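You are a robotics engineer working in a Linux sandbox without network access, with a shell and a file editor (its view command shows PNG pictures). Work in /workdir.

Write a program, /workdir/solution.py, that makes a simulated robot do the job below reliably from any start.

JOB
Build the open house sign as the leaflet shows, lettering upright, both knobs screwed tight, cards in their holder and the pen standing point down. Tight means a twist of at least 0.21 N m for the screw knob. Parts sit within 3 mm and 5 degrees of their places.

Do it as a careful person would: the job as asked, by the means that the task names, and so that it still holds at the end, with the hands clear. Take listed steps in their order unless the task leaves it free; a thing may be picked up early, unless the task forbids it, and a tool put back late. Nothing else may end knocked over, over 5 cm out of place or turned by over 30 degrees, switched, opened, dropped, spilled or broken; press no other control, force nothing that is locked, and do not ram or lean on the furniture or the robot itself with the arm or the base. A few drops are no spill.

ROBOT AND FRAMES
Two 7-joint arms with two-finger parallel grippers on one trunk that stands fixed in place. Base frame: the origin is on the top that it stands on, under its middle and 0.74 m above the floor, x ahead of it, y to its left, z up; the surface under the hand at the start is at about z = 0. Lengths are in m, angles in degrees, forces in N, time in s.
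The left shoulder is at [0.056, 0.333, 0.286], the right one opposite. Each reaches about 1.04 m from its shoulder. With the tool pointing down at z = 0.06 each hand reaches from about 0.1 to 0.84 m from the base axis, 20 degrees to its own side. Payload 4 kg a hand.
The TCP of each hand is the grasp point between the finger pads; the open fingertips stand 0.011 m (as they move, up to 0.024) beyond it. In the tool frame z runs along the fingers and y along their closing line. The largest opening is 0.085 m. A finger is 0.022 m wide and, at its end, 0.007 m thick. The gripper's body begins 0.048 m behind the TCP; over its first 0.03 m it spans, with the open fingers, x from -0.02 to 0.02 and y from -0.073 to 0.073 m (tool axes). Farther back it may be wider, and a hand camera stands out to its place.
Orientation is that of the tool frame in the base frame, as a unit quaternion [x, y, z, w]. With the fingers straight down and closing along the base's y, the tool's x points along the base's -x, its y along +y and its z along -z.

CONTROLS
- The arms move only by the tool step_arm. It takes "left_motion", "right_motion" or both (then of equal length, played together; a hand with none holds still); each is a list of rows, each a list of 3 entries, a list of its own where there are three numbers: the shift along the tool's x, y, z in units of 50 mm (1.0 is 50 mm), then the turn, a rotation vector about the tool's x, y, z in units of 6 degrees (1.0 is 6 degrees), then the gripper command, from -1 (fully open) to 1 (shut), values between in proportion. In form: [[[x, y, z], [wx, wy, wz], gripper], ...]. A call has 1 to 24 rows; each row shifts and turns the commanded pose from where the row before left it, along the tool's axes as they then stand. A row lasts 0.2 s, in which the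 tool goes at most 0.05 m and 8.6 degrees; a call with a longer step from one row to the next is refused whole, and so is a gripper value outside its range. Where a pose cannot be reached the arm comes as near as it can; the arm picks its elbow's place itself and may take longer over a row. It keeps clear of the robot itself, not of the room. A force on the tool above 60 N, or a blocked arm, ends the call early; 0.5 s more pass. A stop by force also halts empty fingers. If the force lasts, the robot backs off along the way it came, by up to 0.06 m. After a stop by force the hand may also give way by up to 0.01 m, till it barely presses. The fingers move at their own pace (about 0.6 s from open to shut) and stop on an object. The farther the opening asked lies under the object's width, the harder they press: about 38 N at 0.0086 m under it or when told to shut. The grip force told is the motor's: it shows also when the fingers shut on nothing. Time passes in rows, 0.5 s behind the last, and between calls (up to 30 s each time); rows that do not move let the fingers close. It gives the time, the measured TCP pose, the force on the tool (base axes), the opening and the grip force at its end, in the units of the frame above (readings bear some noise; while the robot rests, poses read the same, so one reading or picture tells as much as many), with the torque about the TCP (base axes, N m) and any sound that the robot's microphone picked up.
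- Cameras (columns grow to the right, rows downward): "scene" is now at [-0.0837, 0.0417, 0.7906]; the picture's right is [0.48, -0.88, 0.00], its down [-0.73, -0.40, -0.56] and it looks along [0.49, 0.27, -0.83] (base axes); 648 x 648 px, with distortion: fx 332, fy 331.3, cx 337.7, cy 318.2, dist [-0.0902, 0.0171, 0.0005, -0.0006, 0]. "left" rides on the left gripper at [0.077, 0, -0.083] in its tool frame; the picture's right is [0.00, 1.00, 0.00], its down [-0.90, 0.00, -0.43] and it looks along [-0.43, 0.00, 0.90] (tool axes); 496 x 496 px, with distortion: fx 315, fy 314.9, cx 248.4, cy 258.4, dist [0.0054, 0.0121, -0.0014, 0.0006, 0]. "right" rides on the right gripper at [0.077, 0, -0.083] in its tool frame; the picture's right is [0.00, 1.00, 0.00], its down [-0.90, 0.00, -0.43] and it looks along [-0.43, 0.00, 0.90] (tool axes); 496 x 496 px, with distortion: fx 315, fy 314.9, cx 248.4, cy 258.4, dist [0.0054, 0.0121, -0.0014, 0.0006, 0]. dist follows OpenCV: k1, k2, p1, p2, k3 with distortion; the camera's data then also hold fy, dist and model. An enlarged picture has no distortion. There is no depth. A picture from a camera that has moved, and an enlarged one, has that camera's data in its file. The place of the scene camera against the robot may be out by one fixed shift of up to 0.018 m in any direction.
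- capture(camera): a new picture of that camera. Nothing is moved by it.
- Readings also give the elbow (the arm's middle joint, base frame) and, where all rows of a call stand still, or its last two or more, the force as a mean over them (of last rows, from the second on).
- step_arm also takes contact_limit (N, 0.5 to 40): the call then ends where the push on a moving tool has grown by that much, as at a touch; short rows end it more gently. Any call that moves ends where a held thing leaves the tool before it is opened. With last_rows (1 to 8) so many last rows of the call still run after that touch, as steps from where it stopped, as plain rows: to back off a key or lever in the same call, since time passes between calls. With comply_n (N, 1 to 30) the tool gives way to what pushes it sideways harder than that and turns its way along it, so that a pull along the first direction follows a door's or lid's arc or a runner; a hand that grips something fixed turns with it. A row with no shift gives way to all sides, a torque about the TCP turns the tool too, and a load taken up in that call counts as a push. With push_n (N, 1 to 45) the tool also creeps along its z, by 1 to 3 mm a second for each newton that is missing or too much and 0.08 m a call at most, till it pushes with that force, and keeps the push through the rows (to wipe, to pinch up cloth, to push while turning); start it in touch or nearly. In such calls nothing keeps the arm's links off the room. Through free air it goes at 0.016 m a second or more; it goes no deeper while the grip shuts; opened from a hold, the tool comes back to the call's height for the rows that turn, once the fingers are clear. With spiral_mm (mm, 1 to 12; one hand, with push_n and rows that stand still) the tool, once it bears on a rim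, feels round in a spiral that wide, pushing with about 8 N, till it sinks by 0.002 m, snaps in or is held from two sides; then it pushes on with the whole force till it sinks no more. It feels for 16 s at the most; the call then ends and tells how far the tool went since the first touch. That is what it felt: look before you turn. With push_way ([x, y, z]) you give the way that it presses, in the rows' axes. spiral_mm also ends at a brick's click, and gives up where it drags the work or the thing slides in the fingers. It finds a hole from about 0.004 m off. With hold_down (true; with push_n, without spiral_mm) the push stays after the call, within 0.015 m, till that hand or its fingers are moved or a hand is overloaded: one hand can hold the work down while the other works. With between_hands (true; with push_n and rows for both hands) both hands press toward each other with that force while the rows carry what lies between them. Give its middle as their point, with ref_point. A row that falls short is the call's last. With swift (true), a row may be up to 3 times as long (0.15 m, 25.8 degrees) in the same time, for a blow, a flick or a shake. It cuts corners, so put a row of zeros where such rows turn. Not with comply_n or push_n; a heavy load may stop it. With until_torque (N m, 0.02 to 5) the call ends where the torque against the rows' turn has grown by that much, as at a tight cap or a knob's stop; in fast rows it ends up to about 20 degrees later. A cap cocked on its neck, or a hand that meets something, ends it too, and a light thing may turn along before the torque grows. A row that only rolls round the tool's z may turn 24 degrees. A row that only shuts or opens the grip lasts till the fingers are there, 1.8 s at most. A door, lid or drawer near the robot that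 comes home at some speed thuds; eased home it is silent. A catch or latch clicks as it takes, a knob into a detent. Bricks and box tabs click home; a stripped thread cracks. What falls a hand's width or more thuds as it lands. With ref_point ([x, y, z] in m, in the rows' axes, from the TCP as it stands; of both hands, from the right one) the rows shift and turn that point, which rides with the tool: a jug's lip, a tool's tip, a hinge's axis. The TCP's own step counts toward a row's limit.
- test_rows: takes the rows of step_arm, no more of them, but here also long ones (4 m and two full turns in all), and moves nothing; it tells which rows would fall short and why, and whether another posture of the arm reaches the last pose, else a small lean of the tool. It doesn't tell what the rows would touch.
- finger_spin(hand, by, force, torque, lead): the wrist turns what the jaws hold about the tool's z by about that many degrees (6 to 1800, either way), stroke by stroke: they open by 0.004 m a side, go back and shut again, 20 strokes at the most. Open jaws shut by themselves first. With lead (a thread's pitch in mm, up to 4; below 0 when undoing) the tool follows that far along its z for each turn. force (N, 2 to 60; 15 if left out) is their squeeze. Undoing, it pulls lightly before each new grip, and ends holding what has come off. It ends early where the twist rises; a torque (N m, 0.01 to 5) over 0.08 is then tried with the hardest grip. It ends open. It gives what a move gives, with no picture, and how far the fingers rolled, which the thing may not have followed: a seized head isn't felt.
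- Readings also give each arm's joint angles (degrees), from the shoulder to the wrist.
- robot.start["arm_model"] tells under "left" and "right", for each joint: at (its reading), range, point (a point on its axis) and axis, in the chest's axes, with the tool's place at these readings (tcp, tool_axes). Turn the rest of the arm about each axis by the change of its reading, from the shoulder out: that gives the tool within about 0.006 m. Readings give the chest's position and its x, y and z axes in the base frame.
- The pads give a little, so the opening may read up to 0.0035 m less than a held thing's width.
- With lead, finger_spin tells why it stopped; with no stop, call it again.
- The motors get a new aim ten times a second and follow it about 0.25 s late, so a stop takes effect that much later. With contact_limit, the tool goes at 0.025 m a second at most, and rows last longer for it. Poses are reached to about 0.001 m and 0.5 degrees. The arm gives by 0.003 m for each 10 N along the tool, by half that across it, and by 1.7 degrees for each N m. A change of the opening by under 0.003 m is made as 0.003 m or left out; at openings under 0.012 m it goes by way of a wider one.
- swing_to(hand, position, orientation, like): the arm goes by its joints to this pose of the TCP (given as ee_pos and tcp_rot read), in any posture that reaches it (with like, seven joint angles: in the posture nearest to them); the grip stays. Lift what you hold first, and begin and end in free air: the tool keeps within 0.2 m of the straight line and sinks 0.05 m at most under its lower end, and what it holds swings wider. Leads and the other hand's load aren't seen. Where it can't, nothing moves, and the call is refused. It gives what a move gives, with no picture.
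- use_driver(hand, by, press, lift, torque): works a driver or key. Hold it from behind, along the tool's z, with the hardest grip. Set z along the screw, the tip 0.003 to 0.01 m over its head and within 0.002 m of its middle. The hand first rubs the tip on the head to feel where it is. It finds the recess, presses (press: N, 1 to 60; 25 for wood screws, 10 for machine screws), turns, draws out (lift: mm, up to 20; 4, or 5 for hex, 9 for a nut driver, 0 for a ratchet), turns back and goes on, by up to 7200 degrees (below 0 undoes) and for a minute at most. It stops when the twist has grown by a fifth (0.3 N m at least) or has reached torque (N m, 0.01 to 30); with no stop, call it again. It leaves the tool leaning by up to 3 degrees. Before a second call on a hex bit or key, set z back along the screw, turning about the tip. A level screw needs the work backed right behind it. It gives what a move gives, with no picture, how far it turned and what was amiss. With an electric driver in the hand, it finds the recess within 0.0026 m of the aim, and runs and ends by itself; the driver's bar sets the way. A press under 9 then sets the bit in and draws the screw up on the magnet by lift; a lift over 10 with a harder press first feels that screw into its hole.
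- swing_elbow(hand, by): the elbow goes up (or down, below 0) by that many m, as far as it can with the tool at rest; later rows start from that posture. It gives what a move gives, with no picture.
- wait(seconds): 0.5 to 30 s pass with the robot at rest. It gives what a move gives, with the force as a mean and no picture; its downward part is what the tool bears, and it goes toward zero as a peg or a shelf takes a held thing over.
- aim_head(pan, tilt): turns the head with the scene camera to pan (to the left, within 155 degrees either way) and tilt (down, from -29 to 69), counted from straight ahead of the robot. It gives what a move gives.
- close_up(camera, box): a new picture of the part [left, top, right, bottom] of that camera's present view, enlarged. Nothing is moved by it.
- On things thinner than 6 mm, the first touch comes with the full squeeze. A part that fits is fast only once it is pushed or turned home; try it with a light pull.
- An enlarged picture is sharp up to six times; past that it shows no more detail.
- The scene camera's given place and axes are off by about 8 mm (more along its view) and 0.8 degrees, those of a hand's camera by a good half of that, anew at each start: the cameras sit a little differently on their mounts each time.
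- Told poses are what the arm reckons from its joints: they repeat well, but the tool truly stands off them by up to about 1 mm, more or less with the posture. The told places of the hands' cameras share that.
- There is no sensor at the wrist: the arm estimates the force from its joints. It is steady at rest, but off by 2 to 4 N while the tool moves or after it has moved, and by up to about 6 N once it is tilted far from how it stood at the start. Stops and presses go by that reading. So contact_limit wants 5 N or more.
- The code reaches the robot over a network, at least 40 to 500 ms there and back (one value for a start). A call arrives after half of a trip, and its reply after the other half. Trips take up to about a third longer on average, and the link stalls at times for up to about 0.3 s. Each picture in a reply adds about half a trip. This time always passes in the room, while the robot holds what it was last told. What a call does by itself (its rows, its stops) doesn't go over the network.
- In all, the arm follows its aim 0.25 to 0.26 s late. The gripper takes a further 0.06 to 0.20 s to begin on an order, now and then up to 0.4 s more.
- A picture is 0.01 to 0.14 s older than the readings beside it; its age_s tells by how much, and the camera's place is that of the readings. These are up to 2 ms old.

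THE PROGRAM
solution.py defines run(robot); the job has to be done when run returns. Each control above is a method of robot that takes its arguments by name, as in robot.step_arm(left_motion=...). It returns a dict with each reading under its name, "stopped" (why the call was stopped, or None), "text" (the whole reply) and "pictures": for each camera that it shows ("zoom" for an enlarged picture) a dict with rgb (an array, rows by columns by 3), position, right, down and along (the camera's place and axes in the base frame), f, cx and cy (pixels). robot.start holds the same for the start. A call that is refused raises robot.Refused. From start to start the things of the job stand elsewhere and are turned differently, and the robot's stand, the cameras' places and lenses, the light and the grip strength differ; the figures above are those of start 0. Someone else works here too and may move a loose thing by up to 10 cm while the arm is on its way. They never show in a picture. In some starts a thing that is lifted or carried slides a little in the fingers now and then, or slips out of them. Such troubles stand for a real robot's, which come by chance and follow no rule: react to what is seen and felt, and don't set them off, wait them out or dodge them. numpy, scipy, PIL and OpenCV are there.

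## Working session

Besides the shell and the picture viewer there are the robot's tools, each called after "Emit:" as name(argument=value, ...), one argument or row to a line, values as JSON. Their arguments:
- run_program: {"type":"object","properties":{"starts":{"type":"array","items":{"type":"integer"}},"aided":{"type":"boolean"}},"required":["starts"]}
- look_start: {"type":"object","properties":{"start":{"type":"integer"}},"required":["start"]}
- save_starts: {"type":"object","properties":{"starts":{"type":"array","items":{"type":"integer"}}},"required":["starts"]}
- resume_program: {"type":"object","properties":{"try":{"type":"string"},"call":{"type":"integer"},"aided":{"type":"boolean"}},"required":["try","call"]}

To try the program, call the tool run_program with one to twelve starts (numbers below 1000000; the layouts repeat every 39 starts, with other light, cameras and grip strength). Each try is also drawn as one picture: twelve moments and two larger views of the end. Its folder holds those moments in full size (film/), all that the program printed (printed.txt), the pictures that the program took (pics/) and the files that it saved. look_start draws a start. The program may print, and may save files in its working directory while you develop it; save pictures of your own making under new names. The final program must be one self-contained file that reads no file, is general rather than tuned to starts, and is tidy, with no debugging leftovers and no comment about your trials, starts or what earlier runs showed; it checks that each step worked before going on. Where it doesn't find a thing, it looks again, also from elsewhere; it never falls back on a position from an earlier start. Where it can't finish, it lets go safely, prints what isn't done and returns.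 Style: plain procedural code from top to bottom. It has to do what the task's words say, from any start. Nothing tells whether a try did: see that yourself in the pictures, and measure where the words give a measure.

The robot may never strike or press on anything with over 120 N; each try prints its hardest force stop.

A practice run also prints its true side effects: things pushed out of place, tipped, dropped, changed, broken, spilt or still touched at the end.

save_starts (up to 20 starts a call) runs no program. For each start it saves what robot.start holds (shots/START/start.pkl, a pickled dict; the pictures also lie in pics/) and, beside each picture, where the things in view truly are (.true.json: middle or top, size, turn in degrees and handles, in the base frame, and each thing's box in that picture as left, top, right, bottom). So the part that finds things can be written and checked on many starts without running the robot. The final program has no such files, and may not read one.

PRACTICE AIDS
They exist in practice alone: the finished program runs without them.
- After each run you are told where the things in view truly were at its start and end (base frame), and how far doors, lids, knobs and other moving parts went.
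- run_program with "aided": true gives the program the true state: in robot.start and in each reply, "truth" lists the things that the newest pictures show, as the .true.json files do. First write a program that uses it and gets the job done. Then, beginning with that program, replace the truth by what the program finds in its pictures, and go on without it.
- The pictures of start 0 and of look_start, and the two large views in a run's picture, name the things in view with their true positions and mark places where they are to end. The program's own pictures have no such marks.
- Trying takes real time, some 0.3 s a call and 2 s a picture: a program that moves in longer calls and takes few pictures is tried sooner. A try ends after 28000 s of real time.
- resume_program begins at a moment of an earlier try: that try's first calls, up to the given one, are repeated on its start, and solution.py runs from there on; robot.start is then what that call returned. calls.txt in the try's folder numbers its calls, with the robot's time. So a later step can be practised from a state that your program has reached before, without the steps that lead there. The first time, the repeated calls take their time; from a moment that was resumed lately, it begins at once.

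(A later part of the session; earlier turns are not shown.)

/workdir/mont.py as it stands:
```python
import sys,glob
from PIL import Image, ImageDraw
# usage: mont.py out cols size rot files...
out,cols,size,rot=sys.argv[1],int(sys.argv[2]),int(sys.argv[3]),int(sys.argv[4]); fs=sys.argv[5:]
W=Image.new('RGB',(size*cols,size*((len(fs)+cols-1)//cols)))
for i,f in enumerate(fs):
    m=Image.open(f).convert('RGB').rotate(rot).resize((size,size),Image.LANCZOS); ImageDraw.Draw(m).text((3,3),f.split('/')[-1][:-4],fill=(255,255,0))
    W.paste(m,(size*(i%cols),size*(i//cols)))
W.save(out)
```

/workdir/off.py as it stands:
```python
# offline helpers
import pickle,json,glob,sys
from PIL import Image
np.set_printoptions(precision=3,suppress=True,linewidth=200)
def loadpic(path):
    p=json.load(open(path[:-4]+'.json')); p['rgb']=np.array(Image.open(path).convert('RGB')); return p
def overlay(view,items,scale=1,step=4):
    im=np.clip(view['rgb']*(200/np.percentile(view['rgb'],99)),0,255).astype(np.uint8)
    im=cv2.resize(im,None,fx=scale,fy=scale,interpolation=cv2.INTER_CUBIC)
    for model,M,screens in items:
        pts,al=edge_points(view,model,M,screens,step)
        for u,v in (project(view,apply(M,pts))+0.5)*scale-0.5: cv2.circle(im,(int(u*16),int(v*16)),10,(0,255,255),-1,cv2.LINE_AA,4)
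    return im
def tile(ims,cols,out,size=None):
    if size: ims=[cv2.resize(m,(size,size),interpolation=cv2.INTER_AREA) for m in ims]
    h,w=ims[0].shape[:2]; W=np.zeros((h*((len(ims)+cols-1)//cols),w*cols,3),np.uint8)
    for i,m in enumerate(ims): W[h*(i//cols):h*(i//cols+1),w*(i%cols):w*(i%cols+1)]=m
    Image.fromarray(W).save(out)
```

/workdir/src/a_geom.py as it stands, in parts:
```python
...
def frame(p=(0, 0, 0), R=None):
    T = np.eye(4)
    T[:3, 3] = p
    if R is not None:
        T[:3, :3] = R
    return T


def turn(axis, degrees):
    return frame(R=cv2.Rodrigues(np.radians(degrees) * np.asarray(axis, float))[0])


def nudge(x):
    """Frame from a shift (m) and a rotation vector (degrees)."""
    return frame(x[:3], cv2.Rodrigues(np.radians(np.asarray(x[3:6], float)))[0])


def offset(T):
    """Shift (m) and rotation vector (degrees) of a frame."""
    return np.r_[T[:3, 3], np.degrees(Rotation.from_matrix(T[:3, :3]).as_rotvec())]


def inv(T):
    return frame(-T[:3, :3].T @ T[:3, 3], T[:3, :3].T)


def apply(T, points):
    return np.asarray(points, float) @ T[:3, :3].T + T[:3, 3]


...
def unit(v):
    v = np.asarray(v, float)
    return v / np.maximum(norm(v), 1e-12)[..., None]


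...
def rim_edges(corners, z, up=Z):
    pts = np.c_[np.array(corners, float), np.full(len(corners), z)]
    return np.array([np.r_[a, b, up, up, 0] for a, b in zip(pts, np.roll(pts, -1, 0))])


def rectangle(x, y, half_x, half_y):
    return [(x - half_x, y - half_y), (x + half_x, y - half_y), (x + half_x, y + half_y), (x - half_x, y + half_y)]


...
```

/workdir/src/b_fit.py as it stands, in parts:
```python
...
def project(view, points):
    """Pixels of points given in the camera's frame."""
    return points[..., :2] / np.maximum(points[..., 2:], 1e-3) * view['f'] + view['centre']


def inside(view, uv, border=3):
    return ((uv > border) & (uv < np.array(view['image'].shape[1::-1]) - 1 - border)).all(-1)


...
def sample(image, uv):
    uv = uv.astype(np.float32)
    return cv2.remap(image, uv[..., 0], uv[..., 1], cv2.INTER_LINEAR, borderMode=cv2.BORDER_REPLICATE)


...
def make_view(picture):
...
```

```bash
cd /workdir; grep -v "^right_\|^chest\|^head\|elbow" runs/007_start7/log.txt | cut -c1-230;  f=(runs/007_start7/pics/*zoom.png); python3 mont.py a.png 5 330 0 ${f[@]}
```

```text
move [-0.5   0.2  -0.9  -0.09  0.11  0.15] -> [-0.5   0.2  -0.9  -0.09  0.11  0.15] None [2.8, -1.3, 0.6] 0.0853
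move [-0.1  -0.1   0.4  -0.16 -0.   -0.16] -> [ 0.    0.    0.4  -0.08 -0.08 -0.  ] None [-0.7, 0.1, -0.5] 0.0853
tiny [ 0.    0.   -0.1  -0.08  0.08 -0.  ] [0. 0. 0. 0. 0. 0.]
tiny [0. 0. 0. 0. 0. 0.] [0. 0. 0. 0. 0. 0.]
tiny [0. 0. 0. 0. 0. 0.] [0. 0. 0. 0. 0. 0.]
tiny [ 0.1   1.    0.   -0.08  0.08  0.16] [0.1 0.7 0.2 0.  0.  0. ]
tiny [0.1 0.7 0.1 0.  0.  0. ] [0.1 0.7 0.1 0.  0.  0. ]
tinyrot [0.1 0.7 0.1 0.  0.  0. ] [0.1 0.7 0.1 0.  0.  0. ]
tinyrot [0.1 0.7 0.1 0.  0.  0. ] [0.1 0.7 0.1 0.  0.  0. ]
tinyrot [0.1 0.7 0.1 0.  0.  0. ] [0.1 0.7 0.1 0.  0.  0. ]
move [-0.9   0.5  -0.2   0.24  0.41  0.16] -> [-0.9   0.5  -0.1   0.16  0.32  0.16] None [0.3, -0.5, -1.6] 0.0853
move [-0.1   0.2  -0.4  -0.16  0.    0.16] -> [-0.1   0.1  -0.2  -0.16  0.    0.16] None [0.6, -0.1, -0.6] 0.0853
move [-0.1   0.1  -0.3  -0.16 -0.   -0.4 ] -> [-0.1   0.1  -0.3  -0.16 -0.   -0.4 ] None [0.8, 0.0, -0.6] 0.0853
move [-0.1  -0.2   1.    0.16  0.16  0.16] -> [-0.2  -0.1   0.9   0.16  0.32  0.16] None [0.8, -0.6, -1.3] 0.0853
move [ 0.9   0.    0.4   0.   -0.16 -0.  ] -> [ 0.7  -0.7   0.7   0.08 -0.24 -0.  ] None [0.8, 0.5, -0.9] 0.0853
move [-0.3   0.5  -0.4  -0.24  0.08 -0.  ] -> [ 0.1   0.5  -0.1  -0.16 -0.   -0.  ] None [0.9, 0.7, -0.4] 0.0853
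move [ 0.1   0.5  -0.1  -0.16 -0.   -0.  ] -> [ 0.1   0.5  -0.1  -0.16 -0.   -0.  ] None [0.9, 0.6, -0.2] 0.0853
move [-0.2  -0.5   0.8   0.32  0.   -0.  ] -> [-0.2  -0.4   0.3   0.32  0.   -0.  ] None [1.0, 1.6, -0.2] 0.0853
move [-0.6   0.2  -0.3   0.    0.32 -0.  ] -> [-0.5   0.2  -0.1   0.    0.32 -0.  ] None [-0.5, 0.2, -0.2] 0.0424
move [ 0.6  -0.2  -1.   -0.16 -0.16 -0.  ] -> [ 0.6  -0.2  -0.5  -0.08 -0.24 -0.  ] None [0.9, -0.1, 1.5] 0.0424
move [ 0.6  -0.1   0.8  -0.08 -0.24 -0.  ] -> [ 0.6  -0.1   0.7  -0.16 -0.32 -0.  ] None [0.6, -0.1, 1.5] 0.0424
post [('grooved post', [0.455, 0.69, 0.101], -90.0, 0), ('grooved post', [0.455, 0.6, 0.101], 90.0, 0)]
grip 1 0.02 24.6 [-0.1, -0.4, 0.8]
post [('grooved post', [0.455, 0.69, 0.101], -90.0, 0), ('grooved post', [0.456, 0.6, 0.101], 90.0, 0)]
move [ 0.2  -0.5   0.2   0.08 -0.08 -0.  ] -> [-0.2  -0.5  -0.4   0.08 -0.08  0.08] None [0.6, 0.6, -1.0] 0.02
post [('grooved post', [0.455, 0.69, 0.101], -90.0, 0), ('grooved post', [0.455, 0.6, 0.14], 90.0, 0)]
move [-0.1   0.    0.3  -0.08  0.08 -0.4 ] -> [ 0.2   0.   -0.2  -0.08  0.08 -0.4 ] None [0.6, -0.6, 0.9] 0.02
move [ 1.2  -0.2   0.8   0.11  0.34 -0.  ] -> [ 1.1   0.2   0.6  -0.    0.34  0.23] None [-0.1, 0.6, 0.1] 0.02
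post [('grooved post', [0.455, 0.69, 0.101], -90.0, 0), ('grooved post', [0.351, 0.22, 0.296], 0.0, 0)]
post [('grooved post', [0.455, 0.69, 0.101], -90.0, 0), ('grooved post', [0.351, 0.22, 0.296], 0.0, 0)]
move [-0.3  -1.   -0.7   0.24 -0.24 -0.32] -> [-0.1  -0.9  -0.7   0.16 -0.16 -0.4 ] None [0.5, 0.1, -0.4] 0.02
post [('grooved post', [0.455, 0.69, 0.101], -90.0, 0), ('grooved post', [0.35, 0.219, 0.295], 90.0, 0)]
post [('grooved post', [0.455, 0.69, 0.101], -90.0, 0), ('grooved post', [0.35, 0.219, 0.295], 90.0, 0)]
move [-0.5   0.4   0.2  -0.32 -0.16  0.16] -> [-0.2   0.1   0.3  -0.24 -0.08 -0.  ] None [-0.5, -0.8, -0.7] 0.02
move [ 0.1   0.7  -0.9  -0.24 -0.08 -0.  ] -> [ 0.2   0.2  -0.4  -0.24 -0.08 -0.  ] None [-0.2, -0.5, -0.2] 0.02
post [('grooved post', [0.455, 0.69, 0.101], -90.0, 0), ('grooved post', [0.331, 0.292, 0.13], 90.0, 0)]
move [1.   0.2  6.6  0.16 0.16 0.16] -> [ 0.   -0.4   6.4   0.16  0.16 -0.  ] stopped in row 1 (left hand): the force on the tool changed by as much as was asked; the commanded pose now lies on the row's line, as far along as the 
t: 68.7
left_ee_pos: [0.331, 0.2922, 0.1636]
left_tcp_rot: [0.706, 0.708, 0.0, -0.002]
left_wrist_force: [-0.8, 0.2, 1.2]
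left_ft_torque: [-0.14, -0.1, 0.16]
left_grip_width: 0.02
left_finger_force: 24.1
left_joint angles: [-2.2, 8.6, -11.2, 128.4, 2.6, 43.4, -100.9]
left joints allow a turn about the tool's z of: [360.0, -80.0]
stopped in row 1 (left hand): the force on the tool changed by as much as was asked; the commanded pose now lies on the row's line, as far along as the tool got
post [('grooved post', [0.455, 0.69, 0.101], -90.0, 0), ('grooved post', [0.33, 0.291, 0.109], 90.0, 0)]
grip 0 0.0424 0.0 [-0.8, 0.0, 0.0]
move [-0.8  -0.2   0.3   0.24 -0.08 -0.  ] -> [-0.5  -0.1  -0.1   0.24  0.08 -0.  ] None [0.6, -0.4, -0.8] 0.0424
post [('grooved post', [0.455, 0.69, 0.101], -90.0, 0), ('grooved post', [0.33, 0.292, 0.109], 90.0, 0)]
move [-0.6  -0.8   0.9  -0.16 -0.16 -0.  ] -> [-0.6  -0.7   0.8  -0.16 -0.16 -0.  ] None [0.9, -0.1, 0.0] 0.0424
move [ 1.   -0.3   0.1  -0.16 -0.16 -0.  ] -> [ 0.9  -0.2  -0.3  -0.16 -0.16  0.16] None [1.7, -0.9, 0.4] 0.0424
move [0.2  1.   0.3  0.24 0.08 0.16] -> [0.1  0.9  0.2  0.24 0.08 0.16] None [1.3, 0.2, 0.4] 0.0424
rail [('cap rail', [0.43, 0.39, 0.025], -90.0, 0)]
grip 1 0.022 24.9 [1.4, 0.2, 0.2]
move [-0.7   1.1   0.8  -0.16 -0.   -0.  ] -> [-0.5   1.1   0.5  -0.08  0.08 -0.  ] None [0.1, 0.6, -0.2] 0.022
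rail [('cap rail', [0.43, 0.39, 0.376], -90.0, 0)]
move [-0.2   0.9   0.5   0.06 -0.22 -0.09] -> [-0.5   0.8  -0.2  -0.08 -0.14  0.13] None [0.7, -0.1, 0.1] 0.022
rail [('cap rail', [0.349, 0.25, 0.405], -150.0, 0)]
move [ 1.   -0.1   0.    0.08  0.08 -0.49] -> [ 1.2  -0.2   0.5   0.08  0.08 -0.65] None [1.3, -1.5, 0.2] 0.022
move [ 0.1  -1.1  -0.2  -0.16  0.    0.32] -> [-0.1  -0.8   0.2  -0.08  0.08  0.32] None [-0.2, -1.4, -0.9] 0.022
move [ 0.2  -0.5   0.2  -0.08  0.08 -0.16] -> [ 0.3  -0.6   0.2   0.    0.16 -0.16] None [0.6, -0.6, 0.1] 0.022
grip 0 0.0428 0.1 [0.8, -0.7, -0.4]
move [-2.2   0.5   0.    0.   -0.32 -0.16] -> [-1.7   0.7  -0.4   0.   -0.32 -0.16] None [-0.2, -1.0, -1.1] 0.0428
move [ 1.3   0.2   0.2  -0.11  0.23  0.34] -> [1.4  0.2  0.5  0.   0.23 0.23] None [0.4, 0.4, -0.5] 0.0428
move [ 0.4   0.5  -0.4  -0.   -0.   -0.23] -> [ 0.6   0.6   0.5   0.   -0.23 -0.23] None [0.9, -0.6, -0.3] 0.0428
grip 1 0.0108 24.9 [1.1, -0.7, -0.3]
move [ 0.2  -0.5   0.1  -0.11  0.11  0.23] -> [ 0.2  -0.4  -0.4   0.    0.11  0.23] None [1.2, 1.1, -0.2] 0.0108
pen [('guest pen', [0.424, 0.154, 0.271], -90.0, 0)]
pen [('guest pen', [0.424, 0.154, 0.271], -90.0, 0)]
```

View /workdir/a.png

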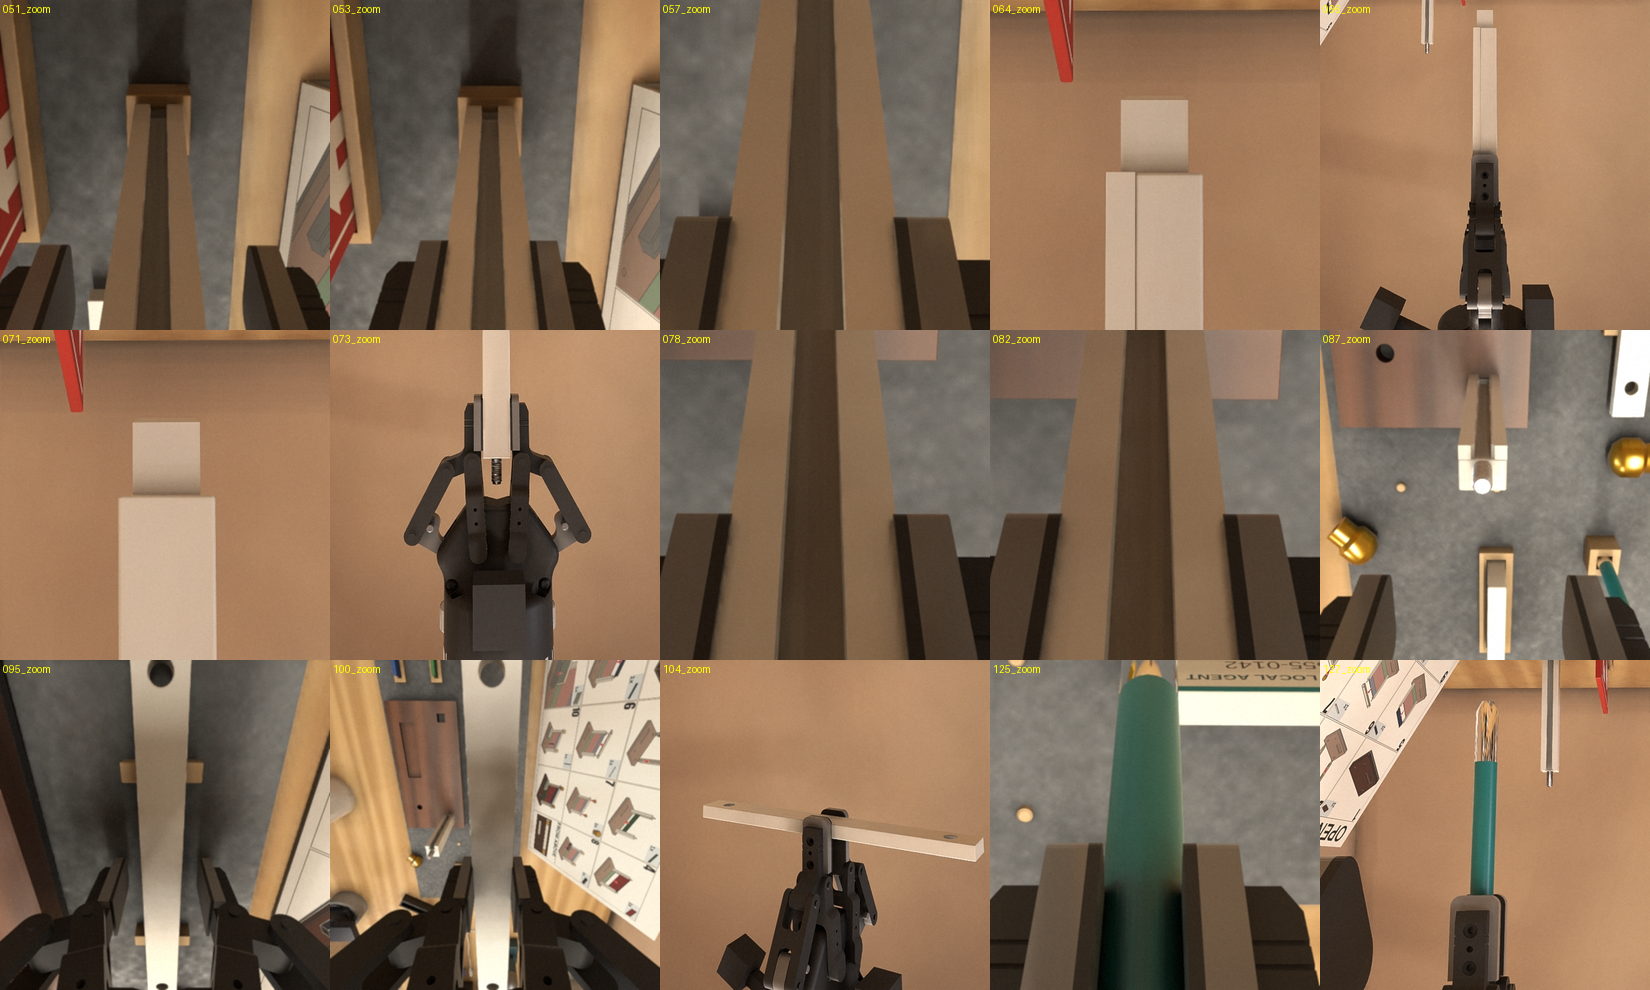

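```bash
cd /workdir
cat > m3.py <<'E'
for f in ['src/a_geom.py','src/b_fit.py','off.py']: exec(open(f).read())
CAL=nudge([.0025,-.0004,-.0016,-.22,-.04,-.21])
def V(n): 
    v=make_view(loadpic(f'runs/005_start7/pics/{n:03d}_zoom.png')); v['cam']=v['told']@CAL; return v
def hit(v,u,w,axis,val,flip=True):
    if flip: u,w=495-u,495-w
    d=v['cam'][:3,:3]@np.r_[(np.array([u,w])-v['centre'])/v['f'],1]; o=v['cam'][:3,3]
    return (o+d*(val-o[axis])/d[axis])*1000
v=V(38); print('post top z .173',[hit(v,u,w,2,0.173) for u,w in [(171,126),(335,128),(335,285),(171,285),(221,128),(171,166),(171,238),(171,246)]])
print('stud top',[hit(v,u,w,2,0.193) for u,w in [(227,177),(280,177)]],[hit(v,u,w,2,0.19) for u,w in [(219,182),(288,182)]])
print('stand',[hit(v,u,w,2,0.026) for u,w in [(178,394),(319,394)]])
v=V(40); print('post40',[hit(v,u-496,w,1,0.68) for u,w in [(708,224),(762,251),(843,217),(746,218),(795,200),(806,235),(811,196)]])
v=V(45); print('racks')
for x,pts in [(0.39-0.003,[(549,582),(955,584)]),(0.39-.011,[(557,672),(945,679),(560,707),(938,709)]),(0.325-.003,[(553,768),(949,770)]),(0.325-.009,[(544,794),(957,803),(546,809),(955,815)])]:
    print([hit(v,u-496,w-496,0,x) for u,w in pts])
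v=V(29); print('holder',[hit(v,u,w-496,2,0.028) for u,w in [(105,541),(307,923),(406,869),(128,546),(192,513),(315,899),(383,863)]],[hit(v,u,w-496,2,0.004) for u,w in [(153,586),(203,557)]])
v=V(31); print('card rack',[hit(v,u-496,w-496,2,0.022) for u,w in [(696,531),(800,531),(695,921),(804,921),(717,897),(782,897)]])
v=V(22); print('card rack z',[hit(v,u,w,0,0.34-.013) for u,w in [(50,314),(464,320),(55,343),(458,348)]],'pen stand',[hit(v,u,w,0,0.425-.011) for u,w in [(51,63),(134,65),(58,122),(137,123)]],'stripe',[hit(v,u,w,0,0.333) for u,w in [(250,184),(250,197)]])
v=V(20); print('pegs',[hit(v,u-992,w-496,2,0.014) for u,w in [(1230,558),(1258,558),(1230,834),(1262,834)]])
v=V(17); print('recess depth',[hit(v,u-496,w-496,0,0.295-.016) for u,w in [(750,675),(750,684)]])
v=V(8); print('rail',[hit(v,u,w,2,0.03) for u,w in [(84,17),(100,17),(401,18),(417,18)]],[hit(v,u,w,2,0.02) for u,w in [(147,57),(166,57),(335,57),(354,57)]])
v=V(27); P=np.array([hit(v,u-992,w,2,0.023) for u,w in [(1229,356),(1404,306),(1201,252),(1382,207),(1160,230),(1401,170),(1137,135),(1377,75),(1161,73),(1326,32),(1215,32),(1275,24)]])
c=(P[0]+P[1])/2; ax=unit((P[6]+P[7])/2-c); print('knob',np.c_[(P-c)@np.cross(ax,Z),(P-c)@ax].round(1).tolist())
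v=V(24); print('pen',[hit(v,u-496,w,0,0.425) for u,w in [(724,40),(761,40),(729,5),(755,5),(741,272)]])
E
python3 m3.py; python3 mont.py a.png 2 496 0 runs/007_start7/pics/066_zoom.png runs/007_start7/pics/073_zoom.png; python3 -c "
from PIL import Image
W=Image.new('RGB',(992+600,496)); W.paste(Image.open('a.png'),(0,0)); W.paste(Image.open('runs/002_start1/pics/000_scene.png').crop((230,20,380,170)).resize((496,496),Image.LANCZOS),(992,0)); W.save('a.png')"
```

```text
post top z .173 [array([466.029, 610.586, 173.   ]), array([465.812, 590.256, 173.   ]), array([446.227, 590.407, 173.   ]), array([446.199, 610.431, 173.   ]), array([465.787, 604.388, 173.   ]), array([460.983, 610.546, 173.   ]), array([451.998, 610.476, 173.   ]), array([451.007, 610.468, 173.   ])]
stud top [array([455.944, 603.52 , 193.   ]), array([455.954, 597.562, 193.   ])] [array([455.913, 604.447, 190.   ]), array([455.926, 596.58 , 190.   ])]
stand [array([442.539, 614.093,  26.   ]), array([442.571, 585.948,  26.   ])]
post40 [array([443.02 , 680.   , 181.874]), array([451.691, 680.   , 171.701]), array([465.071, 680.   , 174.451]), array([448.994, 680.   , 180.808]), array([456.801, 680.   , 181.831]), array([458.972, 680.   , 172.571]), array([459.387, 680.   , 181.726])]
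racks
[array([387.   , 736.539,  96.654]), array([387.   , 552.955,  96.106])]
[array([379.   , 742.441,  41.524]), array([379.   , 546.328,  36.899]), array([379.   , 746.623,  11.591]), array([379.   , 544.688,  11.004])]
[array([322.   , 736.112,  42.056]), array([322.   , 553.615,  41.681])]
[array([316.   , 742.172,  28.468]), array([316.   , 546.407,  21.494]), array([316.   , 744.22 ,  13.855]), array([316.   , 544.755,   9.531])]
holder [array([256.829, -11.265,  28.   ]), array([172.548,  40.829,  28.   ]), array([159.487,  19.609,  28.   ]), array([251.545, -12.942,  28.   ]), array([242.798, -27.457,  28.   ]), array([173.601,  35.449,  28.   ]), array([164.509,  21.032,  28.   ])] [array([247.093, -12.729,   4.   ]), array([240.011, -25.848,   4.   ])]
card rack [array([354.569,  54.534,  22.   ]), array([327.054,  54.514,  22.   ]), array([354.282, 156.117,  22.   ]), array([327.074, 156.154,  22.   ]), array([348.806, 150.205,  22.   ]), array([332.525, 150.225,  22.   ])]
card rack z [array([327.   , 156.444,  19.39 ]), array([327.   ,  54.39 ,  18.968]), array([327.   , 156.607,   7.865]), array([327.   ,  54.166,   7.775])] pen stand [array([414.   , 167.052,  30.705]), array([414.   , 142.355,  30.328]), array([414.   , 167.684,   7.87 ]), array([414.   , 142.932,   7.843])] stripe [array([333.   , 107.643,  58.526]), array([333.   , 107.598,  54.479])]
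pegs [array([338.091, 214.079,  14.   ]), array([338.062, 206.907,  14.   ]), array([264.495, 214.001,  14.   ]), array([264.471, 206.897,  14.   ])]
recess depth [array([279.   , 430.094,  33.267]), array([279.   , 430.017,  26.483])]
rail [array([430.525, 493.055,  30.   ]), array([430.566, 483.154,  30.   ]), array([430.658, 297.063,  30.   ]), array([430.699, 287.18 ,  30.   ])] [array([409.345, 455.107,  20.   ]), array([409.396, 443.138,  20.   ]), array([409.846, 336.725,  20.   ]), array([409.897, 324.766,  20.   ])]
knob [[-10.7, -0.3], [10.7, 0.3], [-10.9, 12.5], [11.3, 12.4], [-15.0, 16.2], [14.6, 16.1], [-14.9, 28.1], [14.9, 28.1], [-10.2, 34.8], [10.3, 34.7], [-2.7, 38.1], [4.6, 37.2]]
pen [array([425.   , 161.066, 124.959]), array([425.   , 149.964, 125.026]), array([425.   , 159.557, 135.929]), array([425.   , 151.942, 135.976]), array([425.   , 155.339,  36.113])]
```

View /workdir/a.png

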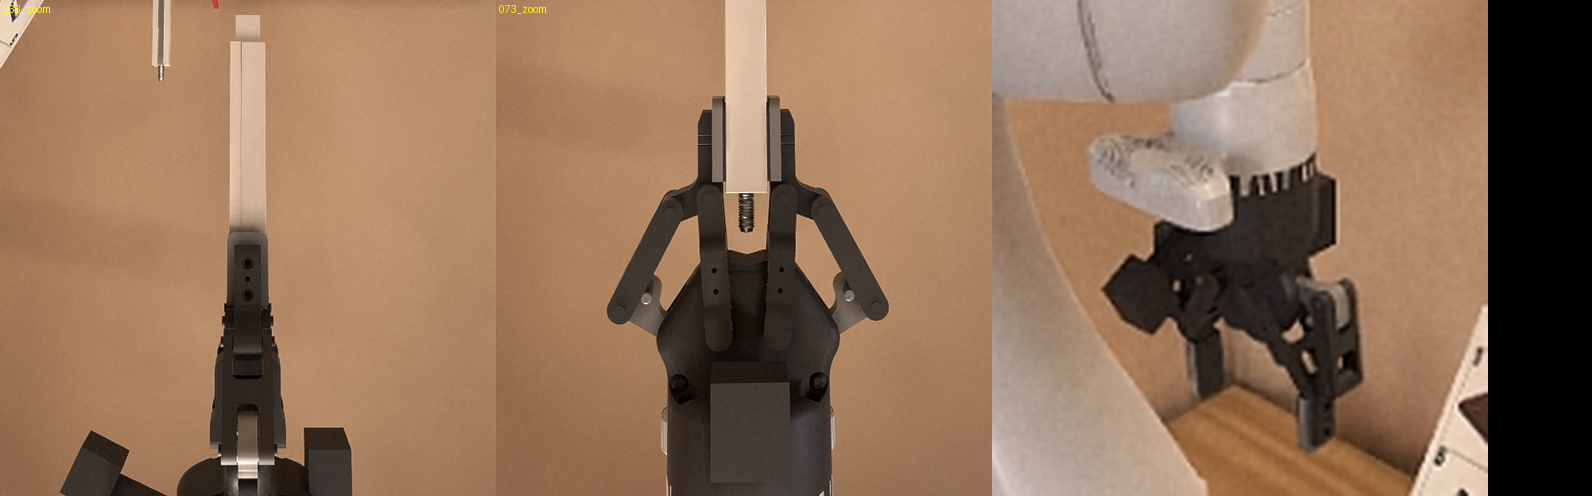

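```bash
cd /workdir
cat > m4.py <<'E'
for f in ['src/a_geom.py','src/b_fit.py','off.py']: exec(open(f).read())
import collections
ST=collections.defaultdict(list)
def chroma(rgb):
    L=np.log(cv2.GaussianBlur(rgb,(0,0),1.0)+6); return np.dstack([L[...,0]-L[...,1],L[...,2]-L[...,1],L.mean(2)])
for s in range(39):
    st=pickle.load(open(f'shots/{s}/start.pkl','rb'))
    for c in ['left','right']:
        v=make_view(st['pictures'][c]); th=json.load(open(f'shots/{s}/pics/000_{c}.true.json'))['things']
        allth=sum([json.load(open(f'shots/{s}/pics/000_{k}.true.json'))['things'] for k in['left','right','scene']],[])
        pen=[t for t in allth if t['name']=='guest pen'][0]['centre']; B=np.array([pen[0]-.13,pen[1]+.235,0])
        C=chroma(v['rgb']); M=inv(v['told'])
        def get(P):
            uv=project(v,apply(M,P)); ok=inside(v,uv)&((uv[:,1]<310)|(abs(uv[:,0]-248)<105))
            return sample(C,uv[ok][None])[0] if ok.sum()>0 else np.zeros((0,3))
        rng=np.random.default_rng(0)
        mat=get(B+np.c_[rng.uniform(-.06,.19,400),rng.choice([-1,1],400)*rng.uniform(.14,.35,400),np.full(400,.008)])
        if len(mat)<40: continue
        ref=np.median(mat,0); ST['matref'].append(ref); ST['mat'].append(np.percentile(mat-ref,[30,70],axis=0).ravel())
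        w=get(B+np.c_[rng.uniform(-.15,-.09,200),rng.uniform(-.45,-.2,200),np.zeros(200)]); w2=get(B+np.c_[rng.uniform(-.2,.2,200),rng.uniform(.37,.45,200),np.zeros(200)])
        w=np.vstack([w,w2])
        if len(w)>20: ST['wood'].append(np.median(w,0)-ref)
        for t in th:
            n=t['name']; ce=np.array(t['centre'])
            if n=='screw knob': P=ce+rng.uniform(-.007,.007,(40,3))
            elif n=='sign base': P=ce+np.c_[rng.uniform(-.05,.05,100),rng.uniform(-.11,.11,100),np.full(100,.013)]
            elif n=='cap rail': P=ce+np.c_[rng.uniform(-.003,.003,100),rng.uniform(-.09,.09,100),np.full(100,.005)]
            elif n=='card holder': P=ce+rng.uniform(-.008,.008,(40,3))
            elif n=='business card pack': P=ce+[0,0,.025*(t['tilt']<45)]+rng.uniform(-.002,.002,(40,3))
            elif n=='guest pen': P=ce+np.c_[rng.uniform(-.001,.001,(40,2)),rng.uniform(0,.05,40)]
            elif 'strip' in n or 'panel' in n: P=ce+np.c_[np.zeros(40),rng.uniform(-.08,.08,40),np.full(40,t['size'][2]/2-.002)]
            elif n=='grooved post': P=ce+np.c_[np.zeros((40,2)),rng.uniform(-.05,.06,40)]
            else: continue
            g=get(P)
            if len(g)>10: ST[n].append(np.median(g,0)-ref)
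for k,a in ST.items():
    a=np.array(a); print(k,len(a),*[np.percentile(a[:,i],[0,10,50,90,100]).round(2) for i in range(a.shape[1])])
E
python3 m4.py
```

```text
matref 78 [0.01 0.06 0.12 0.18 0.29] [-0.21 -0.16 -0.1  -0.06 -0.02] [3.52 3.91 4.19 4.51 4.75]
mat 78 [-0.09 -0.03 -0.01 -0.   -0.  ] [-0.14 -0.07 -0.02 -0.01 -0.  ] [-0.21 -0.13 -0.1  -0.05 -0.03] [0.   0.   0.01 0.13 0.17] [0.   0.   0.01 0.03 0.05] [0.03 0.05 0.09 0.15 0.23]
wood 46 [0.17 0.19 0.22 0.24 0.25] [-0.37 -0.36 -0.33 -0.3  -0.19] [0.17 0.33 0.43 0.5  0.58]
grooved post 66 [-0.1  -0.08 -0.03  0.03  0.15] [-0.15 -0.03  0.04  0.07  0.09] [0.2  0.6  0.91 1.12 1.35]
green sign strip 38 [-0.6  -0.48 -0.31  0.04  0.15] [-0.44 -0.38 -0.3  -0.19  0.01] [-0.17 -0.1   0.04  0.22  0.42]
red sign panel 36 [-0.01  0.46  0.82  0.97  0.99] [-0.09 -0.07 -0.03  0.    0.04] [-0.17 -0.08  0.06  0.21  0.55]
blue sign strip 34 [-0.31 -0.27 -0.19  0.08  0.16] [-0.23 -0.04  0.31  0.44  0.46] [-0.21 -0.13  0.11  0.25  0.29]
sign base 42 [0.15 0.16 0.19 0.29 0.31] [-0.22 -0.19 -0.11 -0.07 -0.06] [-0.29 -0.19  0.13  0.37  0.4 ]
business card pack 39 [-0.09  0.01  0.03  0.04  0.05] [-0.09 -0.08 -0.07 -0.05 -0.  ] [0.3  0.62 0.81 0.91 0.95]
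guest pen 40 [-1.13 -1.05 -0.78 -0.15 -0.05] [-0.08 -0.02  0.02  0.06  0.09] [-0.37 -0.3  -0.11  0.02  0.11]
screw knob 57 [0.13 0.22 0.27 0.34 0.39] [-1.35 -1.29 -1.12 -0.88 -0.52] [-0.66 -0.42 -0.11  0.3   0.43]
cap rail 52 [-0.06 -0.03  0.01  0.03  0.04] [-0.06 -0.05 -0.04 -0.01  0.02] [0.77 0.83 0.93 1.27 1.36]
card holder 20 [0.02 0.02 0.03 0.04 0.07] [-0.08 -0.03 -0.01  0.    0.01] [-1.36 -0.89 -0.68 -0.39 -0.14]
```

```bash
cd /workdir
cat > m5.py <<'E'
for f in ['src/a_geom.py','src/b_fit.py','off.py']: exec(open(f).read())
for s in [7,0]:
    L=pickle.load(open(f'runs/006_start{s}/log.pkl','rb'))
    full=make_view(L[2]['pic'])
    for e in L[:5]:
        v=make_view(e['pic']); g=np.mgrid[20:476:4,20:476:4].reshape(2,-1).T[:,::-1]
        uv=(g-v['centre'])/v['f']*full['f']+full['centre']
        a=sample(v['rgb'],g[None])[0]; b=sample(full['rgb'],uv[None])[0]; ok=b.mean(1)>70
        print(s,e['tag'],np.median(a[ok]/b[ok],0),end=' | ')
    print([np.median(e['pic']['rgb']) for e in L],[e['pic']['rgb'].mean().round() for e in L])
A=[]
for s in range(39):
    st=pickle.load(open(f'shots/{s}/start.pkl','rb')); v=make_view(st['pictures']['left'])
    T=frame(st['left_ee_pos'],Rotation.from_quat(st['left_tcp_rot']).as_matrix())
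    A.append(offset(inv(frame([0.077,0,-0.0827])@turn(Z,90)@turn(X,-25.5))@inv(T)@v['told'])*[1e3,1e3,1e3,1,1,1])
print(np.mean(A,0),np.std(A,0))
CAL=nudge([.0025,-.0004,-.0016,-.22,-.04,-.21])
sheet=dict(edges=rim_edges(rectangle(0,0,1,1),0),cores=[])
V=[]
for n in ['013_left','019_left','014_zoom','015_zoom','020_zoom','022_zoom','016_zoom','021_zoom']:
    v=make_view(loadpic(f'runs/004_start7/pics/{n}.png')); v['cam']=v['told']@CAL; V.append(v)
def hit(v,u,w): 
    return v['cam'][:3,3],unit(v['cam'][:3,:3]@np.r_[(np.array([u,w])-v['centre'])/v['f'],1])
o,d=hit(V[0],377,115); print('foot left',o-d*o[2]/d[2]); o,d=hit(V[0],0,105); print('foot',o-d*o[2]/d[2])
o,d=hit(V[0],372,404); print('top left',o+d*(0.265-o[2])/d[2]); o,d=hit(V[0],130,404); print('top',o+d*(0.265-o[2])/d[2])
o,d=hit(V[4],495-211,495-275); print('foot right',o-d*o[2]/d[2])
v=make_view(loadpic('runs/004_start7/pics/011_zoom.png')); v['cam']=v['told']
for n,u,w in [('wall corner',243,66),('left wall',0,257),('back wall',647,218),('mast foot',470,640),('matcorner',527,483),('matcorner',593,325),('col foot',270,516)]:
    o,d=hit(v,u,w); print(n,o-d*o[2]/d[2])
E
python3 m5.py
```

```text
7 fl [1.048 1.048 1.049] | 7 fr [1.064 1.063 1.064] | 7 full [1. 1. 1.] | 7 f [1.014 1.012 1.006] | 7 f [0.218 0.234 0.233] | [np.float64(76.0), np.float64(65.0), np.float64(96.0), np.float64(91.0), np.float64(30.0), np.float64(95.0), np.float64(93.0), np.float64(104.0), np.float64(78.0), np.float64(81.0), np.float64(98.0)] [np.float64(86.0), np.float64(84.0), np.float64(105.0), np.float64(99.0), np.float64(64.0), np.float64(105.0), np.float64(105.0), np.float64(116.0), np.float64(90.0), np.float64(90.0), np.float64(106.0)]
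0 fl [0.888 0.882 0.877] | 0 fr [1.048 1.05  1.051] | 0 full [1. 1. 1.] | 0 f [0.992 0.99  0.984] | 0 f [0.361 0.361 0.391] | [np.float64(57.0), np.float64(61.0), np.float64(71.0), np.float64(64.0), np.float64(23.0), np.float64(66.0), np.float64(55.0), np.float64(58.0), np.float64(56.0), np.float64(55.0), np.float64(54.0)] [np.float64(68.0), np.float64(74.0), np.float64(82.0), np.float64(72.0), np.float64(45.0), np.float64(75.0), np.float64(64.0), np.float64(68.0), np.float64(66.0), np.float64(64.0), np.float64(60.0)]
[0.067 0.036 0.166 0.003 0.001 0.009] [0.322 0.317 0.345 0.05  0.057 0.057]
foot left [0.524 0.617 0.   ]
foot [0.515 0.227 0.   ]
top left [0.676 0.615 0.265]
top [0.695 0.351 0.265]
foot right [0.518 0.192 0.   ]
wall corner [0.794 1.004 0.   ]
left wall [0.12  0.988 0.   ]
back wall [0.783 0.025 0.   ]
mast foot [0.029 0.024 0.   ]
matcorner [0.224 0.035 0.   ]
matcorner [0.507 0.037 0.   ]
col foot [0.02  0.306 0.   ]
```

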